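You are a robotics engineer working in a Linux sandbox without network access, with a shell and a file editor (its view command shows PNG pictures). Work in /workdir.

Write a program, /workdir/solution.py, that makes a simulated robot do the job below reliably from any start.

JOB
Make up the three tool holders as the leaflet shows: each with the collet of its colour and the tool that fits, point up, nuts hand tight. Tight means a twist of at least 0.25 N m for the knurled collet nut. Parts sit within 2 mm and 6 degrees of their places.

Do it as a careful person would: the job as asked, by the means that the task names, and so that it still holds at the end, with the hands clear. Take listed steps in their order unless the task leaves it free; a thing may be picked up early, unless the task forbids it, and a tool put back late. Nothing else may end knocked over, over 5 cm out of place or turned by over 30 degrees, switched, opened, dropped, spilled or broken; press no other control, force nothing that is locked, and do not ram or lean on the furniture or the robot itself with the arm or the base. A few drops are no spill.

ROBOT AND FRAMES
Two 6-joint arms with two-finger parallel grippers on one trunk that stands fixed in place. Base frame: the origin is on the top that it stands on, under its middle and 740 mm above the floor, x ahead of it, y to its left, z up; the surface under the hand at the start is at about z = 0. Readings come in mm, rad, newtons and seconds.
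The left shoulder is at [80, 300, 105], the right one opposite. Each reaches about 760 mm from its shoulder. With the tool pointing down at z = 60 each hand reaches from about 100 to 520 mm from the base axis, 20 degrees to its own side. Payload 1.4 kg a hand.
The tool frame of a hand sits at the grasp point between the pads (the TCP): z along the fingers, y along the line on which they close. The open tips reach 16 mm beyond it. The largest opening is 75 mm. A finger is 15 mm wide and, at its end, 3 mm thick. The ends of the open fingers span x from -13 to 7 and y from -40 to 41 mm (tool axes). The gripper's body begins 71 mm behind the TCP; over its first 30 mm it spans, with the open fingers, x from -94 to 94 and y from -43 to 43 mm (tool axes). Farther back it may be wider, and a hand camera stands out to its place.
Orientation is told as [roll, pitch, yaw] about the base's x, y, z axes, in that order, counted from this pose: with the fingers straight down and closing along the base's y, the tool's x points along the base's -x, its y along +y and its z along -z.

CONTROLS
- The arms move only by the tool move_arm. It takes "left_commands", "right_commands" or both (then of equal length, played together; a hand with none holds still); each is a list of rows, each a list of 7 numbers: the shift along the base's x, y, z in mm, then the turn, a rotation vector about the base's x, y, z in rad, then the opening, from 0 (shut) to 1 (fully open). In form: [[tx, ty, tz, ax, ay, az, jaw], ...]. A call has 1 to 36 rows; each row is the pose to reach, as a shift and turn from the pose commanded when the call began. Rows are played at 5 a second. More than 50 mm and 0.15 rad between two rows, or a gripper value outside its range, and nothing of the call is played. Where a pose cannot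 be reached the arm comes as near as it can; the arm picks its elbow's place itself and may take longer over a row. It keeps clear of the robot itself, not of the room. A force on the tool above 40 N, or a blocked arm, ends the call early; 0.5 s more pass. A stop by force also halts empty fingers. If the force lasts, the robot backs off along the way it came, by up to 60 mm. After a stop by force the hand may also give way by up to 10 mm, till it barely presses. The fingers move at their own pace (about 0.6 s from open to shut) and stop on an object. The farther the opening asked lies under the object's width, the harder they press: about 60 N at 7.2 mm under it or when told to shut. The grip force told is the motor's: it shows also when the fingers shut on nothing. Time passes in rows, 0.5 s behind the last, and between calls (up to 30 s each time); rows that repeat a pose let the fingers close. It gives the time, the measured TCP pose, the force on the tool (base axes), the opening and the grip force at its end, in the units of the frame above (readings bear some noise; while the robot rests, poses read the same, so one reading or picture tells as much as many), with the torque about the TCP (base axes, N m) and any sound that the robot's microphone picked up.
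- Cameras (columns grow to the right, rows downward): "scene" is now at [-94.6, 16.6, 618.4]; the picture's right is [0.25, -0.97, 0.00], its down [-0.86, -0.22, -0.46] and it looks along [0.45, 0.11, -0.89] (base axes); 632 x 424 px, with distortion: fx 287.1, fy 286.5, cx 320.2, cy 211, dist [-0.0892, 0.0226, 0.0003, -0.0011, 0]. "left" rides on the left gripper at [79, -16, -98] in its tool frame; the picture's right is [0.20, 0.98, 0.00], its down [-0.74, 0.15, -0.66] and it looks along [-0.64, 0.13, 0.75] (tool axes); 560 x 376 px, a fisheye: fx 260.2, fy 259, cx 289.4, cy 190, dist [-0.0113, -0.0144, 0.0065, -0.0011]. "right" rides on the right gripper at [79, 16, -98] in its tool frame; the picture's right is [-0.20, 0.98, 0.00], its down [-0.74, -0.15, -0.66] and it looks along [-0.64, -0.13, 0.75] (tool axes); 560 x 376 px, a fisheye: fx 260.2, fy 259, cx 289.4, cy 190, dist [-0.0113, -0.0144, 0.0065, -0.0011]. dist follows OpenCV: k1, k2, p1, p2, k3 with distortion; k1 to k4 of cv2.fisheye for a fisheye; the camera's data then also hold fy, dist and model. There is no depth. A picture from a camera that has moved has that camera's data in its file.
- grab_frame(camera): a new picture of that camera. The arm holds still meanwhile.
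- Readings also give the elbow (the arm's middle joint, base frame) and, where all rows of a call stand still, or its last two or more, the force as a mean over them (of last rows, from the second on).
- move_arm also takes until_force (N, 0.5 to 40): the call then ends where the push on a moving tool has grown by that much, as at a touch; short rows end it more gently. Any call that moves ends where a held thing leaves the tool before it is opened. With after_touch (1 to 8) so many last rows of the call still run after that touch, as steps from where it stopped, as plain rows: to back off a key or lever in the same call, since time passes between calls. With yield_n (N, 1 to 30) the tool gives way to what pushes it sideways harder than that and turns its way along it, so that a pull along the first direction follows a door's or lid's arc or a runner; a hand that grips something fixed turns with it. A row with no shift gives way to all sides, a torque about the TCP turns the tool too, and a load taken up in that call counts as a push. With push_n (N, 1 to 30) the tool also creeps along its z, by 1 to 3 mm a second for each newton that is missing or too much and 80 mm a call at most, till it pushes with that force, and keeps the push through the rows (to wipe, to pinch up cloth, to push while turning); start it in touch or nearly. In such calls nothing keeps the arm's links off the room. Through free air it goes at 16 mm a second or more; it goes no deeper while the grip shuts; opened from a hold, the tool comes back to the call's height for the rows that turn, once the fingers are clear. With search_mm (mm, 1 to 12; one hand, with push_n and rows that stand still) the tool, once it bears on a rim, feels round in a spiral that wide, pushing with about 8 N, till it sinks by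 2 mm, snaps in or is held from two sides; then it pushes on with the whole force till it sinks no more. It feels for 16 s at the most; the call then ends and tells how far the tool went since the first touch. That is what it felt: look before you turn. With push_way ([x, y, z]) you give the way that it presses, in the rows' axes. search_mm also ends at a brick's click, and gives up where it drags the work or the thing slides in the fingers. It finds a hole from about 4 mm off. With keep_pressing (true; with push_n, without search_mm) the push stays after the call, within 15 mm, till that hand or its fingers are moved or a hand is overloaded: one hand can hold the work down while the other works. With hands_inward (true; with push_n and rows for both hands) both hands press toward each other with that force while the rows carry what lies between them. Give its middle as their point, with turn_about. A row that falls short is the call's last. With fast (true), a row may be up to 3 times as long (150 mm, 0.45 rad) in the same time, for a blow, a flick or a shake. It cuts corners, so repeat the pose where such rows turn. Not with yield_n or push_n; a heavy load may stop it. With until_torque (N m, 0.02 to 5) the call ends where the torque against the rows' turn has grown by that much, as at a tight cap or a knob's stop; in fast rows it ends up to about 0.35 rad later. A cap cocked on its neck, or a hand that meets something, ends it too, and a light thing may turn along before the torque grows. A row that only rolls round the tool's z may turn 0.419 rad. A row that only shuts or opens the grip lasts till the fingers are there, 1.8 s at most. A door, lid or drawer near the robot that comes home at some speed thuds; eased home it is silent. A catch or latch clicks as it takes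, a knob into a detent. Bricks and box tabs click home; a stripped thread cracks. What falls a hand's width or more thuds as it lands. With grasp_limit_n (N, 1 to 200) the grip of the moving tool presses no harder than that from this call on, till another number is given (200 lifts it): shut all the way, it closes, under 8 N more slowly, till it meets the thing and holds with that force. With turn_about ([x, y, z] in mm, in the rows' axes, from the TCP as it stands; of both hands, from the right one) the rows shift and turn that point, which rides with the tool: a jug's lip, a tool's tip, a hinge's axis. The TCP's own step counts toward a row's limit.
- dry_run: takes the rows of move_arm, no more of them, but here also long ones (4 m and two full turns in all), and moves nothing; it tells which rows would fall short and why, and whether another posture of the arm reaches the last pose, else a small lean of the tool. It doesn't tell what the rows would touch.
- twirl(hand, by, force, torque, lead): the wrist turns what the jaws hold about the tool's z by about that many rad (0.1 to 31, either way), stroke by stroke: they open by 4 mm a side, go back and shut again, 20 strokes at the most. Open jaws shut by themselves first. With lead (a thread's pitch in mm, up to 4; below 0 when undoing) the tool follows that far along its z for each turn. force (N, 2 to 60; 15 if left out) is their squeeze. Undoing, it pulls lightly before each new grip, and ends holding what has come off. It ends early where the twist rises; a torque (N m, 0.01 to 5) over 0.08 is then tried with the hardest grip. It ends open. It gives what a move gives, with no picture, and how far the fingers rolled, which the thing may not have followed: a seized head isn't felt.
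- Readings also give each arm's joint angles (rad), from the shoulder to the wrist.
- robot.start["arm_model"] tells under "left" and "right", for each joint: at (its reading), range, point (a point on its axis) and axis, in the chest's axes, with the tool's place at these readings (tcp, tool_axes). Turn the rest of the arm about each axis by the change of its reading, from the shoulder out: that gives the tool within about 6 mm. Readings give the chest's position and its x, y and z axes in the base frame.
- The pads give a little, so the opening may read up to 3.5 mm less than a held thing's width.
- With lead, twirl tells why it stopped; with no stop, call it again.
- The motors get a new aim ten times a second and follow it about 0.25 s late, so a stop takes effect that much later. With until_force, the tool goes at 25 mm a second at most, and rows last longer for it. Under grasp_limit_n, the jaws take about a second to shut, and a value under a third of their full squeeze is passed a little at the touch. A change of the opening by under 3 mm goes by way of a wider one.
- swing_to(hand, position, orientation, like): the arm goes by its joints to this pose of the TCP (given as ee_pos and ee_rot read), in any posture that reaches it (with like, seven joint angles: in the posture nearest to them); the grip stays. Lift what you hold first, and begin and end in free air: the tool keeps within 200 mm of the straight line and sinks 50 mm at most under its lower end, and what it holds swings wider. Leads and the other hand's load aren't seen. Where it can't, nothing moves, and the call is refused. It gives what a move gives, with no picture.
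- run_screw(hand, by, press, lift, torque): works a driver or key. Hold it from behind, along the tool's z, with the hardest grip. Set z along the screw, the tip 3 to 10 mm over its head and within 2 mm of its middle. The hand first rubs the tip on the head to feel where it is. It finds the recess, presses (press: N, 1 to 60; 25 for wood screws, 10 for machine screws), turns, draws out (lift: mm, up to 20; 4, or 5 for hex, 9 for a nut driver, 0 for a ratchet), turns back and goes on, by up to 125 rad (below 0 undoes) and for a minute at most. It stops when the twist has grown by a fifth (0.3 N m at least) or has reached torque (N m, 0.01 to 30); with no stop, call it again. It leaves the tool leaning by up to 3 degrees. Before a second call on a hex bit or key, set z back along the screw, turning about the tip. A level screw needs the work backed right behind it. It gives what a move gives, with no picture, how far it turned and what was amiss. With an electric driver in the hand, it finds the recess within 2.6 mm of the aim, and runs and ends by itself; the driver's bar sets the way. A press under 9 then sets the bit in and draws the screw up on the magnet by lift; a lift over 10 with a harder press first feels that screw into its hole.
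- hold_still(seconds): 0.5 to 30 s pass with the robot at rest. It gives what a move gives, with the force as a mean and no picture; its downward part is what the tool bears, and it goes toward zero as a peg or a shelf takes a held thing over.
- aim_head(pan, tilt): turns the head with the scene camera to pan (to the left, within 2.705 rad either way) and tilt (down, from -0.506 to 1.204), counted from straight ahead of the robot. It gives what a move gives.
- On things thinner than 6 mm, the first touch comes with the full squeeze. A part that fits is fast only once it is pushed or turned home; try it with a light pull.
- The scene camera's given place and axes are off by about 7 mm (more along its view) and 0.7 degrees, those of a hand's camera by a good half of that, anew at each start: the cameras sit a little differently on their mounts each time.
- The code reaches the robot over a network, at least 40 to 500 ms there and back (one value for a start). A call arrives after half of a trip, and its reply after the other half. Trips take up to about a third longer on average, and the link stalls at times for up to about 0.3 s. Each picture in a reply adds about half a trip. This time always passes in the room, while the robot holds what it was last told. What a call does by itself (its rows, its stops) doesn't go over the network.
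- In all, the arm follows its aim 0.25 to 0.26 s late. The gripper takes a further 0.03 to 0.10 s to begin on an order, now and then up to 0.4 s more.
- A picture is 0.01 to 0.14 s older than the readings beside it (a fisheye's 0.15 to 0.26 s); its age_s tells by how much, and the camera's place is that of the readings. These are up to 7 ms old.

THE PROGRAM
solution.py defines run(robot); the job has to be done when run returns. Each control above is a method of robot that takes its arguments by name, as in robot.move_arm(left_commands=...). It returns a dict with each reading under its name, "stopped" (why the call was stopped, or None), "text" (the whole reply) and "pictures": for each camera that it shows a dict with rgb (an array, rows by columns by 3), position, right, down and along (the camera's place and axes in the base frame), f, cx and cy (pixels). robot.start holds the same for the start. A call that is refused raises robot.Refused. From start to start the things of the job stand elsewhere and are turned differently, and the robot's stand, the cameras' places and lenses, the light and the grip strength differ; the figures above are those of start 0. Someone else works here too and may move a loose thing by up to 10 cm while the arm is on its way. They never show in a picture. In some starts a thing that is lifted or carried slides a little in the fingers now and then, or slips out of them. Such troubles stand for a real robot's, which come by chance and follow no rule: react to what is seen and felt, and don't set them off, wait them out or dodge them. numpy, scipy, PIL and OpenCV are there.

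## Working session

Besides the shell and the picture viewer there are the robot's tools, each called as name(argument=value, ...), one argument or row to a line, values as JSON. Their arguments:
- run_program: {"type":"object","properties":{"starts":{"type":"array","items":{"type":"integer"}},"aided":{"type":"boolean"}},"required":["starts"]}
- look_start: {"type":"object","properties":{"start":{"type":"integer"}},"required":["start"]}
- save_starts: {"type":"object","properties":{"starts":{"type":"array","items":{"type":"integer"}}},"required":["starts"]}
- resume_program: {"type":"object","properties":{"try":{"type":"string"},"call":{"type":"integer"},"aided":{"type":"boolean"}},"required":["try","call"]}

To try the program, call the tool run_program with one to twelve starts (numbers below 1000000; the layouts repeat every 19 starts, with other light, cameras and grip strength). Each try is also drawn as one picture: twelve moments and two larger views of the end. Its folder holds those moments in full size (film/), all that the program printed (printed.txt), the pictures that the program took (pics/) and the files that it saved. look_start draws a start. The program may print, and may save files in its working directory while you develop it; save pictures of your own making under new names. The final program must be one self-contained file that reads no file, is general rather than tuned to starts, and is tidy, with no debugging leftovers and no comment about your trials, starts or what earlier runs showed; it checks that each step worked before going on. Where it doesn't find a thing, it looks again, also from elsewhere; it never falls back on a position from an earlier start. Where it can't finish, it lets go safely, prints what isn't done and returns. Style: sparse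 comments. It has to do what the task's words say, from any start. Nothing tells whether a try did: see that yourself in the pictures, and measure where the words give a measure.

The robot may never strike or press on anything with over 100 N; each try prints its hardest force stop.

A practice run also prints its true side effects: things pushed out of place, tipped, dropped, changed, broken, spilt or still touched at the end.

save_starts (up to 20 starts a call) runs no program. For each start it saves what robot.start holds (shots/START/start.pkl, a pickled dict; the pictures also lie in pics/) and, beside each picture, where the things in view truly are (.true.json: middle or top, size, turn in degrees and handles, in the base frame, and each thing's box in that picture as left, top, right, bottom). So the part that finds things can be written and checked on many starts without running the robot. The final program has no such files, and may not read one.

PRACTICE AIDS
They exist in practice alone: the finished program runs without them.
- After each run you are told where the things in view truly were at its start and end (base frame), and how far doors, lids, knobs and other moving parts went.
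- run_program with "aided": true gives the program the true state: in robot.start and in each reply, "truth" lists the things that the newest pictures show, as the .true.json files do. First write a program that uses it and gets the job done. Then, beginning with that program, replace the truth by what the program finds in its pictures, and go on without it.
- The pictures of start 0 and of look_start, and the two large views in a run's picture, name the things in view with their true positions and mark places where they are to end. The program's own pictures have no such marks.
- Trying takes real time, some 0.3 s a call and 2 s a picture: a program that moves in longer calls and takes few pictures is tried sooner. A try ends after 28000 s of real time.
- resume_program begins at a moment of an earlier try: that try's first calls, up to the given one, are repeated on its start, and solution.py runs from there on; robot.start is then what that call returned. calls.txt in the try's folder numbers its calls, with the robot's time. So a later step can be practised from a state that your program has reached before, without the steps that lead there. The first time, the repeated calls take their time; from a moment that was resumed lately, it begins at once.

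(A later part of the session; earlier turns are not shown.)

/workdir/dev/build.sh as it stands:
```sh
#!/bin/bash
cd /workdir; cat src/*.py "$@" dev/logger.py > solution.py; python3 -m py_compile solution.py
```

```bash
cd /workdir; for d in runs/011*; do echo == $d; grep -E "TROUBLE|PLAN|Error|wall|SLID|  >" $d/log.txt | grep -v "torque grew" | cut -c1-170; done
```

```text
== runs/011_start0
[21] PLAN collet for the red holder 0.01 left 0.20 -1.05 [186.15  58.8    0.16] None
[47] PLAN collet for the yellow holder 0.04 left 0.20 -1.26 [207.53 167.58   0.13] None
[74] PLAN collet for the blue holder 0.01 left 0.20 0.63 [219.01 456.73  -2.27] None
[103] PLAN tool for the red holder 0.85 right 0.80 0.63 [ 353.17 -230.72    4.3 ] None
[116] regard 0.53 0.74 [0.04 0.16 0.02] [ 5.01 -0.02 -1.52] -3.30 SLID err [ 2.3  3.4 -2.6] true [309, 193, 159] tilt 1
[157] regard 0.73 0.82 [ 0.01  0.   -0.01] [ 0.65 -0.04 -1.15] -0.08 SLID err [ 2.7  3.6 -4.7] true [307, 196, 151] tilt 4
[326] regard 0.75 0.87 [ 0.02 -0.01 -0.  ] [-0.01 -0.01 -1.4 ] 0.72 SLID err [ 3.7  4.9 -4.9] true [305, 193, 150] tilt 4
[330] TROUBLE tool red it does not go in
[332] regard 0.77 0.86 [0.05 0.01 0.01] [ 1.09 -0.06  0.33] -0.54 SLID err [ 4.4  5.8 -3.7] true [306, 194, 156] tilt 4
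[524] TROUBLE tool red it does not go in
[781] TROUBLE tool red it does not go in
[929] TROUBLE tool red it does not go in
[1144] TROUBLE tool red it does not go in
[1395] TROUBLE tool red it does not go in
[1465]   > heard: thud
[1468] PLAN tool for the blue holder 0.08 right 0.35 0.84 [ 371.24 -178.58    4.18] None
[1496] PLAN nut 0.33 left 0.20 -0.84 [433.22  78.35   0.01] None
[1873] PLAN nut 0.35 right 0.35 1.05 [212.76 -60.7   -0.04] None
[1923] TROUBLE nut blue there is no free way for the arm
[1923] TROUBLE nut blue there is no free way for the arm
[1923] TROUBLE nut blue there is no free way for the arm
[1923] TROUBLE nut blue there is no free way for the arm
[1923] TROUBLE nut blue there is no free way for the arm
[1923] TROUBLE nut blue there is no free way for the arm
[1923] wall 3278.18 cpu 105.29 {'aim_head': (1, 2), 'move_arm': (1637, 2682), 'grab_frame': (285, 489)}
== runs/011_start13
[21] PLAN collet for the red holder 0.02 right 0.20 0.84 [ 393.87 -137.61    0.18] None
[50] PLAN collet for the yellow holder 0.01 right 0.20 1.26 [118.73 -76.13  -0.03] None
[76] PLAN collet for the blue holder 0.30 right 0.20 -0.84 [346.62 -62.29   0.05] None
[99] regard 0.45 0.58 [-0.01  0.15 -0.02] [ 2.69  0.03 -2.41] -0.29 SLID err [ 2.8  0.1 -3.2] true [259, -249, 100] tilt 1
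[104] PLAN tool for the red holder 0.09 right 0.35 -1.26 [ 203.18 -521.54    3.72] None
[117] regard 0.41 0.60 [-0.01 -0.14  0.  ] [ 4.49  0.09 -2.06] -1.55 SLID err [ 1.7  1.5 -0.8] true [261, -51, 161] tilt 0
[169] PLAN tool for the yellow holder 0.11 right 0.35 -1.05 [ 203.6  -407.55    4.26] None
[177] TROUBLE tool yellow it is not where it was
[178] PLAN tool for the yellow holder 0.12 right 0.35 -1.05 [ 202.82 -408.53    4.33] None
[185] TROUBLE tool yellow it is not where it was
[186] PLAN tool for the yellow holder 0.12 right 0.35 -1.05 [ 203.18 -407.96    4.33] None
[193] TROUBLE tool yellow it is not where it was
[194] PLAN tool for the yellow holder 0.12 right 0.35 -1.05 [ 203.03 -408.09    4.23] None
[201] TROUBLE tool yellow it is not where it was
[202] PLAN tool for the yellow holder 0.12 right 0.35 -1.05 [ 203.09 -408.34    4.37] None
[209] TROUBLE tool yellow it is not where it was
[210] PLAN tool for the yellow holder 0.12 right 0.35 -1.05 [ 203.1  -408.16    4.24] None
[221] regard 0.41 0.56 [-0.01 -0.06  0.  ] [ 3.55  0.   -1.72] -2.17 SLID err [ 0.8  0.5 -0.6] true [262, -151, 160] tilt 1
[231] regard 0.53 0.62 [ 0.01  0.02 -0.01] [ 3.32 -0.04 -2.44] -2.30 SLID err [ 3.6  1.4 -3.4] true [258, -151, 152] tilt 3
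[248] regard 0.64 0.74 [ 0.02 -0.04  0.  ] [-1.2   0.04 -1.49] 2.10 SLID err [ 3.   1.2 -5.5] true [257, -151, 155] tilt 6
[339] TROUBLE tool yellow it does not go in
[432] TROUBLE tool blue it does not go in
[491] regard 0.64 0.75 [ 0.04 -0.02  0.  ] [-1.05  0.02 -1.32] 2.24 SLID err [ 5.6 -0.  -6.5] true [252, -250, 157] tilt 4
[499] TROUBLE tool blue it does not go in
[599] TROUBLE tool blue it does not go in
[687] TROUBLE tool blue it does not go in
[724] regard 0.71 0.80 [ 0.03 -0.   -0.  ] [-1.09  0.01 -0.9 ] 1.94 SLID err [ 7.7  0.5 -7.8] true [251, -251, 158] tilt 3
[761] TROUBLE tool blue it does not go in
[831] TROUBLE tool blue it does not go in
[995] TROUBLE nut red it does not go in
[1105] PLAN nut 0.29 left 0.35 0.21 [276.35 300.67   0.17] None
[1193] wall 2512.55 cpu 79.29 {'aim_head': (1, 2), 'move_arm': (896, 1903), 'grab_frame': (296, 527)}
== runs/011_start8
[21] PLAN collet for the red holder 0.01 left 0.20 -0.63 [390.89 108.46   0.04] None
[50] PLAN collet for the yellow holder 0.01 right 0.20 0.84 [ 178.77 -126.35    0.1 ] None
[77] PLAN collet for the blue holder 0.62 left 0.65 -0.21 [375.43 210.79   0.22] None
[106] PLAN tool for the red holder 0.12 right 0.35 -1.47 [ 184.75 -423.57    5.25] None
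[118] TROUBLE tool red it is not where it was
[119] PLAN tool for the red holder 0.13 right 0.35 -1.47 [ 184.18 -423.      4.01] None
[126] TROUBLE tool red it is not where it was
[127] PLAN tool for the red holder 0.13 right 0.35 -1.47 [ 183.82 -423.14    4.01] None
[134] TROUBLE tool red it is not where it was
[135] PLAN tool for the red holder 0.13 right 0.35 -1.47 [ 184.27 -422.94    4.  ] None
[142] TROUBLE tool red it is not where it was
[143] PLAN tool for the red holder 0.13 right 0.35 -1.47 [ 184.3  -423.01    4.  ] None
[155] TROUBLE tool red it is not where it was
[156] PLAN tool for the red holder 0.16 right 0.35 -1.47 [ 180.82 -423.82    3.91] None
[169] TROUBLE tool red it is not where it was
[170] PLAN tool for the yellow holder 2.00 left 1.00 -2.30 [ 159.78 -314.26    3.68] None
[181] TROUBLE tool yellow it is not where it was
[182] PLAN tool for the yellow holder 2.00 left 1.00 -2.30 [ 157.44 -316.11    4.97] None
[212] regard 0.40 0.46 [ 0.01 -0.09 -0.  ] [ -0.45  -0.11 -10.5 ] 0.99 SLID err [-0.2 -0.   2. ] true [315, -100, 148] tilt 4
[263] regard 0.48 0.56 [0.02 0.02 0.  ] [ 0.31  0.04 -3.37] 0.04 SLID err [ 2.2 -3.  -2.1] true [308, -98, 151] tilt 3
[294] PLAN tool for the blue holder 0.18 right 0.35 -1.47 [ 168.49 -370.94    3.78] None
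[347] regard 0.54 0.61 [-0.01 -0.23 -0.  ] [-0.57 -0.1  -1.69] 0.42 SLID err [-1.3 -0.1  2.5] true [313, -200, 152] tilt 2
[370] regard 0.59 0.73 [0.05 0.09 0.  ] [ 1.21 -0.06  6.  ] 0.80 SLID err [0.5 0.5 8.4] true [311, -200, 132] tilt 2
[376] PLAN nut 0.27 right 0.35 1.26 [157.16 146.45   0.2 ] None
[455]   > stopped in row 22 (right hand): the held thing left the tool; the commanded pose is now the measured one
[458] TROUBLE nut yellow stopped in row 22 (right hand): the held thing left the tool; the commanded pose is now the measured one
[479] PLAN nut 0.34 right 0.35 -0.21 [ 441.56 -353.36    0.01] None
[597] wall 1405.59 cpu 65.80 {'aim_head': (1, 2), 'move_arm': (478, 1154), 'grab_frame': (118, 180)}
== runs/011_start9
[21] PLAN collet for the red holder 0.57 left 0.20 0.21 [163.37 230.92   0.06] None
[23] TROUBLE collet red it stands elsewhere
[24] PLAN collet for the red holder 0.04 left 0.20 -0.63 [138.74 136.04   0.01] None
[51] PLAN collet for the yellow holder 0.08 left 0.35 -0.42 [326.79 180.59   0.12] None
[71] regard 0.53 0.61 [-0.05  0.03  0.  ] [-1.49 -0.01  0.74] 0.99 SLID err [-0.  -0.9 -1.1] true [258, -98, 123] tilt 1
[81] PLAN collet for the blue holder 0.02 right 0.20 1.68 [ 132.95 -111.66    0.14] None
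[103] PLAN tool for the red holder 0.13 right 0.35 -1.47 [ 210.6  -396.89    4.11] None
[113] TROUBLE tool red it is not where it was
[114] PLAN tool for the red holder 0.13 right 0.35 -1.47 [ 210.4  -396.9     4.14] None
[124] TROUBLE tool red it is not where it was
[125] PLAN tool for the red holder 0.13 right 0.35 -1.47 [ 209.92 -397.54    4.18] None
[138] TROUBLE tool red it is not where it was
[139] PLAN tool for the red holder 0.13 right 0.35 -1.47 [ 209.53 -397.76    4.26] None
[152] TROUBLE tool red it is not where it was
[153] PLAN tool for the red holder 0.13 right 0.35 -1.47 [ 209.72 -397.72    4.25] None
[163] TROUBLE tool red it is not where it was
[164] PLAN tool for the red holder 0.13 right 0.35 -1.47 [ 209.3  -397.83    4.27] None
[177] TROUBLE tool red it is not where it was
[178] PLAN tool for the yellow holder 0.52 right 0.20 -0.84 [ 174.53 -291.69    4.19] None
[182]   > right hand out of reach, approached as far as the arm can: row 4 (row 4: the arm would meet the robot's body; short by 5.0 mm and 0.0 rad)
[184] TROUBLE tool yellow out of reach
[185] PLAN tool for the yellow holder 0.58 right 0.20 -0.84 [ 174.47 -291.18    3.82] None
[189]   > right hand out of reach, approached as far as the arm can: row 4 (row 4: the arm would meet the robot's body; short by 5.0 mm and 0.0 rad)
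[191] TROUBLE tool yellow out of reach
[192] PLAN tool for the yellow holder 0.59 right 0.20 -0.84 [ 174.47 -291.23    3.8 ] None
[196]   > right hand out of reach, approached as far as the arm can: row 4 (row 4: the arm would meet the robot's body; short by 5.0 mm and 0.0 rad)
[198] TROUBLE tool yellow out of reach
[199] PLAN tool for the yellow holder 0.58 right 0.20 -0.84 [ 174.49 -291.21    3.83] None
[203]   > right hand out of reach, approached as far as the arm can: row 4 (row 4: the arm would meet the robot's body; short by 6.0 mm and 0.0 rad)
[205] TROUBLE tool yellow out of reach
[206] PLAN tool for the yellow holder 0.60 right 0.20 -0.84 [ 174.46 -291.1     3.81] None
[210]   > right hand out of reach, approached as far as the arm can: row 4 (row 4: the arm would meet the robot's body; short by 4.0 mm and 0.0 rad)
[212] TROUBLE tool yellow out of reach
[213] PLAN tool for the yellow holder 0.58 right 0.20 -0.84 [ 174.44 -291.24    3.83] None
[217]   > right hand out of reach, approached as far as the arm can: row 4 (row 4: the arm would meet the robot's body; short by 4.0 mm and 0.0 rad)
[219] TROUBLE tool yellow out of reach
[220] PLAN tool for the blue holder 0.16 right 0.35 -1.26 [ 191.47 -344.53    3.79] None
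[242] regard 0.49 0.59 [-0.01 -0.09 -0.01] [ 2.1  -0.12  0.27] -2.11 SLID err [-1.6 -0.6  1.6] true [262, -199, 155] tilt 0
[261] PLAN nut 0.28 right 0.35 0.63 [ 409.03 -210.95    0.25] None
[349] wall 735.81 cpu 72.06 {'aim_head': (1, 2), 'move_arm': (256, 527), 'grab_frame': (92, 134)}
```

```bash
cd /workdir && ls && wc -l src/*.py && cat build.sh && cat src/a_base.py src/b_vision.py src/c_models.py
```

```text
__pycache__
dev
pics
runs
shots
solution.py
src
start0
v
   85 src/a_base.py
  329 src/b_vision.py
   84 src/c_models.py
  116 src/d_chain.py
  127 src/e_arm.py
  298 src/f_scene.py
  125 src/g_plan.py
  106 src/h_rig.py
  286 src/i_job.py
 1556 totalcat: build.sh: No such file or directory
```

```bash
cd /workdir && cat src/d_chain.py src/e_arm.py
```

```text
@cache
def hand_balls(gap, camera_y):
    balls = []
    for z in (14.5, 8, 1, -7, -16, -26, -37, -48, -60):
        near, far, inner, outer = (np.interp(-z, -FINGER[:, 0], FINGER[:, i]) for i in (1, 2, 3, 4))
        r = (outer - inner) / 2
        for x in np.linspace(near - r, far + r, int((near - far) / (r + 4)) + 1):
            balls += [(x, side * (gap / 2 + inner + r), z, 1.25 * r) for side in (-1, 1)]
    wide = max(gap / 2 + 10, 30)
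    balls += [(x, y, -82, 25) for x in (-10, -33, -56, -78) for y in np.linspace(-wide, wide, 5)]
    balls += [(-44, 0, -125, 42), (-84, 0, -166, 46), (80, camera_y, -100, 24)]
    balls += [(x, camera_y, z, 14) for x, z in ((55, -113), (35, -122), (15, -131))]
    return np.array(balls, float)


class Chain:
    """An arm's geometry, and a running estimate of how the real hand differs from its readings.

    Joints: yaw, shoulder, elbow, wrist pitch, wrist side, roll.
    Errors: six joint zeros, shift and tilt of the base, sag of four joints, the camera's mount.
    """

    SPREAD = np.r_[np.radians([1, 1, 1, 3, 3, 3]), 14, 14, 8, np.radians([.3, .6, .2, .2, .25, .2]),
                   3, 3, 3, np.radians([.35] * 3)]
    LEVERS = np.array([400, 400, 350, 220, 170, 90])
    PLAY = np.radians([.15, .06, .06, .1, .12, .15])

    def __init__(self, model, chest):
        used = [0, 1, 3, 4, 5, 6]
        point, axis = np.array(model['point'])[used] + chest, np.array(model['axis'])[used]
        tool = Pose(np.array(model['tcp']) + chest, Rotation.from_matrix(np.array(model['tool_axes']).T).as_matrix())
        wrist = point[5] + axis[5] * ((point[4] - point[5]) @ axis[5])
        self.base = np.r_[point[0, :2], point[1, 2]]
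        self.wrist = tool.local(wrist)
        self.links = norm(np.diff([self.base, *point[1:4], wrist], axis=0))
        out = unit((wrist - self.base) * (1, 1, 0))
        sign = np.sign((axis * [UP, *[np.cross(UP, out)] * 3, out, -tool.z]).sum(1))
        spans = np.array(model['range'])[used] - np.array(model['at'])[used, None]
        self.limits = np.sort(self.joints(tool)[:, None] + sign[:, None] * spans)
        self.error = np.zeros(21)
        self.error[13:15] = np.radians([.5, .3])
        self.info = np.diag(self.SPREAD ** -2.)
        self.given_mount, self.trim = None, Pose()

    def joints(self, pose):
        offset, upper, fore, hand = self.links
        w = pose(self.wrist) - self.base
        yaw = np.arctan2(w[1], w[0])
        R = rot(-yaw * UP) @ pose.R @ DOWN
        pitch, side, roll = np.arctan2(R[0, 2], R[2, 2]), -np.arcsin(np.clip(R[1, 2], -1, 1)), np.arctan2(*R[1, :2])
        r, z = np.hypot(w[0], w[1]) - offset + hand * np.sin(pitch), w[2] + hand * np.cos(pitch)
        elbow = np.arccos(np.clip((r * r + z * z - upper ** 2 - fore ** 2) / (2 * upper * fore), -1, 1))
        shoulder = np.arctan2(r, z) - np.arctan2(fore * np.sin(elbow), upper + fore * np.cos(elbow))
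        return np.array([yaw, shoulder, elbow, pitch + np.pi / 2 - shoulder - elbow, side, roll])

    def skeleton(self, q):
        """Shoulder, elbow, wrist pitch joint and wrist centre."""
        lean = np.array([np.pi / 2, q[1], q[1] + q[2], q[1] + q[2] + q[3] + np.pi / 2])
        steps = self.links[:, None] * (np.sin(lean)[:, None] * heading(q[0]) + np.cos(lean)[:, None] * UP)
        return self.base + np.cumsum(steps, 0)

    def pose(self, q):
        R = rot(q[0] * UP) @ rot((0, q[1] + q[2] + q[3] - np.pi / 2, 0)) @ rot((q[4], 0, 0)) @ rot(q[5] * UP) @ DOWN
        return Pose(self.skeleton(q)[3] - R @ self.wrist, R)

    def bias(self, q, error):
        weight = self.pose(q)((-35, 0, -100))
        arms = weight - self.skeleton(q)
        levers = np.r_[arms[:3] @ heading(q[0]), -arms[3] @ heading(q[0] + np.pi / 2)] / 100
        return error[:6] + np.r_[0, error[11:15] * (levers - (3, 2.5, 0, 0)), 0]

    def footing(self, error):
        return self.trim @ Pose().moved(error[6:9], (*error[9:11], 0), self.base)

    def mount(self, error=None):
        error = self.error if error is None else error
        return self.given_mount.moved(error[15:18], error[18:21])

    def real(self, q, error=None):
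        error = self.error if error is None else error
        return self.footing(error) @ self.pose(q + self.bias(q, error))

    def solve(self, real):
        """Motor angles that bring the real hand to a pose."""
        q = self.joints(self.footing(self.error).inv() @ real)
        return q - self.bias(q - self.error[:6], self.error)

    def slack(self, q):
        """How far the joints stay from their ends, and the elbow from being stretched."""
        return min((q - self.limits[:, 0]).min(), (self.limits[:, 1] - q).min(), (q[2] - .3) / 2)

    def body(self, q, gap):
        """Balls that cover the hand and the arm, with a margin that grows away from the fingertips."""
        balls = hand_balls(round(gap), 16 * -np.sign(self.base[1]))
        joints = self.footing(self.error)(self.skeleton(q))
        links = np.concatenate([np.linspace(joints[i], joints[i + 1], n)[1:] for i, n in enumerate((7, 7, 3))])[1:]
        return np.r_[self.real(q)(balls[:, :3]), links], np.r_[balls[:, 3], np.full(len(links), 50)]

    def learn(self, residual, covariance):
        before, weight = self.error, np.linalg.inv(covariance)
        for _ in range(2):
            r = residual(self.error)
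            J = np.array([(residual(self.error + d) - r) for d in np.diag(1e-3 * self.SPREAD)]).T / (1e-3 * self.SPREAD)
            info = self.info + J.T @ weight @ J
            self.error = self.error - np.linalg.solve(info, J.T @ weight @ r + self.info @ (self.error - before))
        self.info = info

    def camera_doubt(self, q):
        """Covariances of the camera's pose: from play in the joints, and from the errors' estimate."""
        camera = self.real(q) @ self.mount()
        play = np.array([np.r_[camera.to(self.real(q + d) @ self.mount())] for d in np.diag(self.PLAY)])
        J = np.array([np.r_[camera.to(self.real(q, self.error + d) @ self.mount(self.error + d))]
                      for d in np.diag(1e-3 * self.SPREAD)]).T / (1e-3 * self.SPREAD)
        return play.T @ play + np.diag([.4] * 3 + [.0015] * 3) ** 2, J @ np.linalg.solve(self.info, J.T)


class Trouble(Exception):
    """A step did not work out and has to be tried again."""


class Arm(Chain):
    """Moves one hand. `aim` is the pose last commanded, in the terms of the readings."""

    OPENING = 75.
    FRICTION = np.array([(-5, -9, -16, -7, -4, -4), (5, 9, 6, 7, 4, 4)]) / 1000

    def __init__(self, robot, name):
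        start = robot.start
        super().__init__(start['arm_model'][name], np.array(start['chest position']))
        self.robot, self.name = robot, name
        self.note(start)
        self.aim, self.jaw = self.reading, 1.
        self.held, self.hold, self.views = None, None, 0
        self.lead, self.rest = self.FRICTION.copy(), self.q

    def note(self, reply):
        self.reply = reply
        get = lambda key: np.array(reply[f'{self.name}_{key}'], float)
        self.reading = Pose(get('ee_pos'), Rotation.from_euler('xyz', get('ee_rot')).as_matrix() @ DOWN)
        self.q = self.joints(self.reading)
        self.gap, self.force, self.torque = float(get('finger_gap')), get('wrist_force'), get('ft_torque')

    @property
    def tool(self):
        return self.real(self.q)

    @property
    def load(self):
        return self.tool @ self.hold

    def play(self, path, gap=None, **options):
        """Runs through motor angles, one set a row; tells whether the torque asked for ended it."""
        if gap is not None:
            self.jaw = float(np.clip(gap / self.OPENING, 0, 1))
        for i in range(0, len(path), 36):
            poses = [self.pose(q) for q in path[i:i + 36]]
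            rows = [np.r_[(*self.aim.to(p), self.jaw)].tolist() for p in poses]
            try:
                self.note(self.robot.move_arm(**{self.name + '_commands': rows}, **options))
            except self.robot.Refused as refusal:
                raise Trouble(f'a move was refused: {refusal}')
            stopped = self.reply['stopped'] or ('out of reach' if 'out of reach' in self.reply['text'] else None)
            self.aim = self.reading if stopped else poses[-1]
            if self.held:
                self.held.pose = self.load
                if self.gap < self.held.shape.radius:
                    self.held.lose()
                    self.held = None
                    raise Trouble('it slipped out of the fingers')
            if stopped and 'torque' in stopped and 'until_torque' in options:
                return True
            if stopped:
                raise Trouble(stopped)
        return False

    def paced(self, path, step):
        """Rows through the given motor angles, each of which moves the hand by about `step` mm at most."""
        path = np.array([self.joints(self.aim), *path])
        poses = [self.pose(q) for q in path]
        moves = [a.to(b) for a, b in zip(poses, poses[1:])]
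        time = np.cumsum([0] + [max(norm(shift) / step, norm(turn) / .12, 1e-6) for shift, turn in moves])
        rows = np.linspace(0, time[-1], int(time[-1]) + 2)[1:]
        return list(np.array([np.interp(rows, time, joint) for joint in path.T]).T)

    def straight(self, start, end, step):
        shift, turn = start.to(end)
        count = int(max(norm(shift) / step, norm(turn) / .1)) + 1
        return [self.solve(start.moved(shift * i / count, turn * i / count)) for i in range(1, count + 1)]

    def follow(self, path, gap=None, free=True, **options):
        """Plays a path with each joint led on by as much as friction holds it back."""
        command, at = self.joints(self.aim), self.q
        way, rows = np.full(6, -1), []
        for q in path:
            busy = np.abs(q - at) * self.LEVERS > .2
            way, at = np.where(busy, q > at, way), np.where(busy, q, at)
            command = np.where(busy, q + self.lead[way, range(6)], command)
            rows.append(command)
        stopped = self.play(self.paced(rows[:1], 35) + rows[1:], gap, **options)
        if free and not stopped:
            moved = np.flatnonzero(way >= 0)
            self.lead[way[moved], moved] = np.clip(command - self.q, -.05, .05)[moved]
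        return stopped

    def go(self, pose, step=12, **options):
        return self.follow(self.straight(self.tool, pose, step), **options)

    def settle(self, pose, within=.4, step=12):
        """Moves until the lower end of what is held, or else the grasp point, is where it should be."""
        point = self.hold.p if self.held else np.zeros(3)
        for attempt in range(9):
            self.go(pose, step)
            if norm((self.tool(point) - pose(point)) * (1, 1, .4)) < within * (1 + attempt / 8):
                break

    def grip(self, gap, **options):
        self.play([self.joints(self.aim)] * 2, gap, **options)

    def picture(self):
        pic = Picture(self.robot.grab_frame(camera=self.name)['pictures'][self.name])
        if self.given_mount is None:
            self.given_mount = self.reading.inv() @ pic.given
        self.q = self.joints(pic.given @ self.given_mount.inv())
        if self.held is None:
            self.find_mount(pic)
        pic.free[grown(gripper_mask(pic, self.mount(), self.gap), 3)] = 0
        pic.pose = self.tool @ self.mount()
        return pic

    def find_mount(self, pic):
        """Reads the camera's place on the hand from where the fingers show."""
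        known = np.linalg.inv(self.info)[16, 16] < .5 ** 2
        start, scale = self.error[15:], self.SPREAD[15:]
        mount = lambda x: self.given_mount.moved(*(start + x * scale).reshape(2, 3))
        edges = finger_edges(pic, self.mount(), self.gap)
        view, outline = lambda x: mount(x).inv(), lambda x: edges
        fit = (Fit(pic, view, outline, np.zeros(6), (3, 2, 1.5)) if known else
               best_fit(pic, view, outline, 6, 5, (6, 5, 4, 3, 2, 1.5)))
        if fit.score > .6:
            covariance = np.linalg.inv(fit.info / 2 + .01 * np.eye(6)) + .1 ** 2 * np.eye(6)
            self.learn(lambda error: (error[15:] - start) / scale - fit.x, covariance)
```

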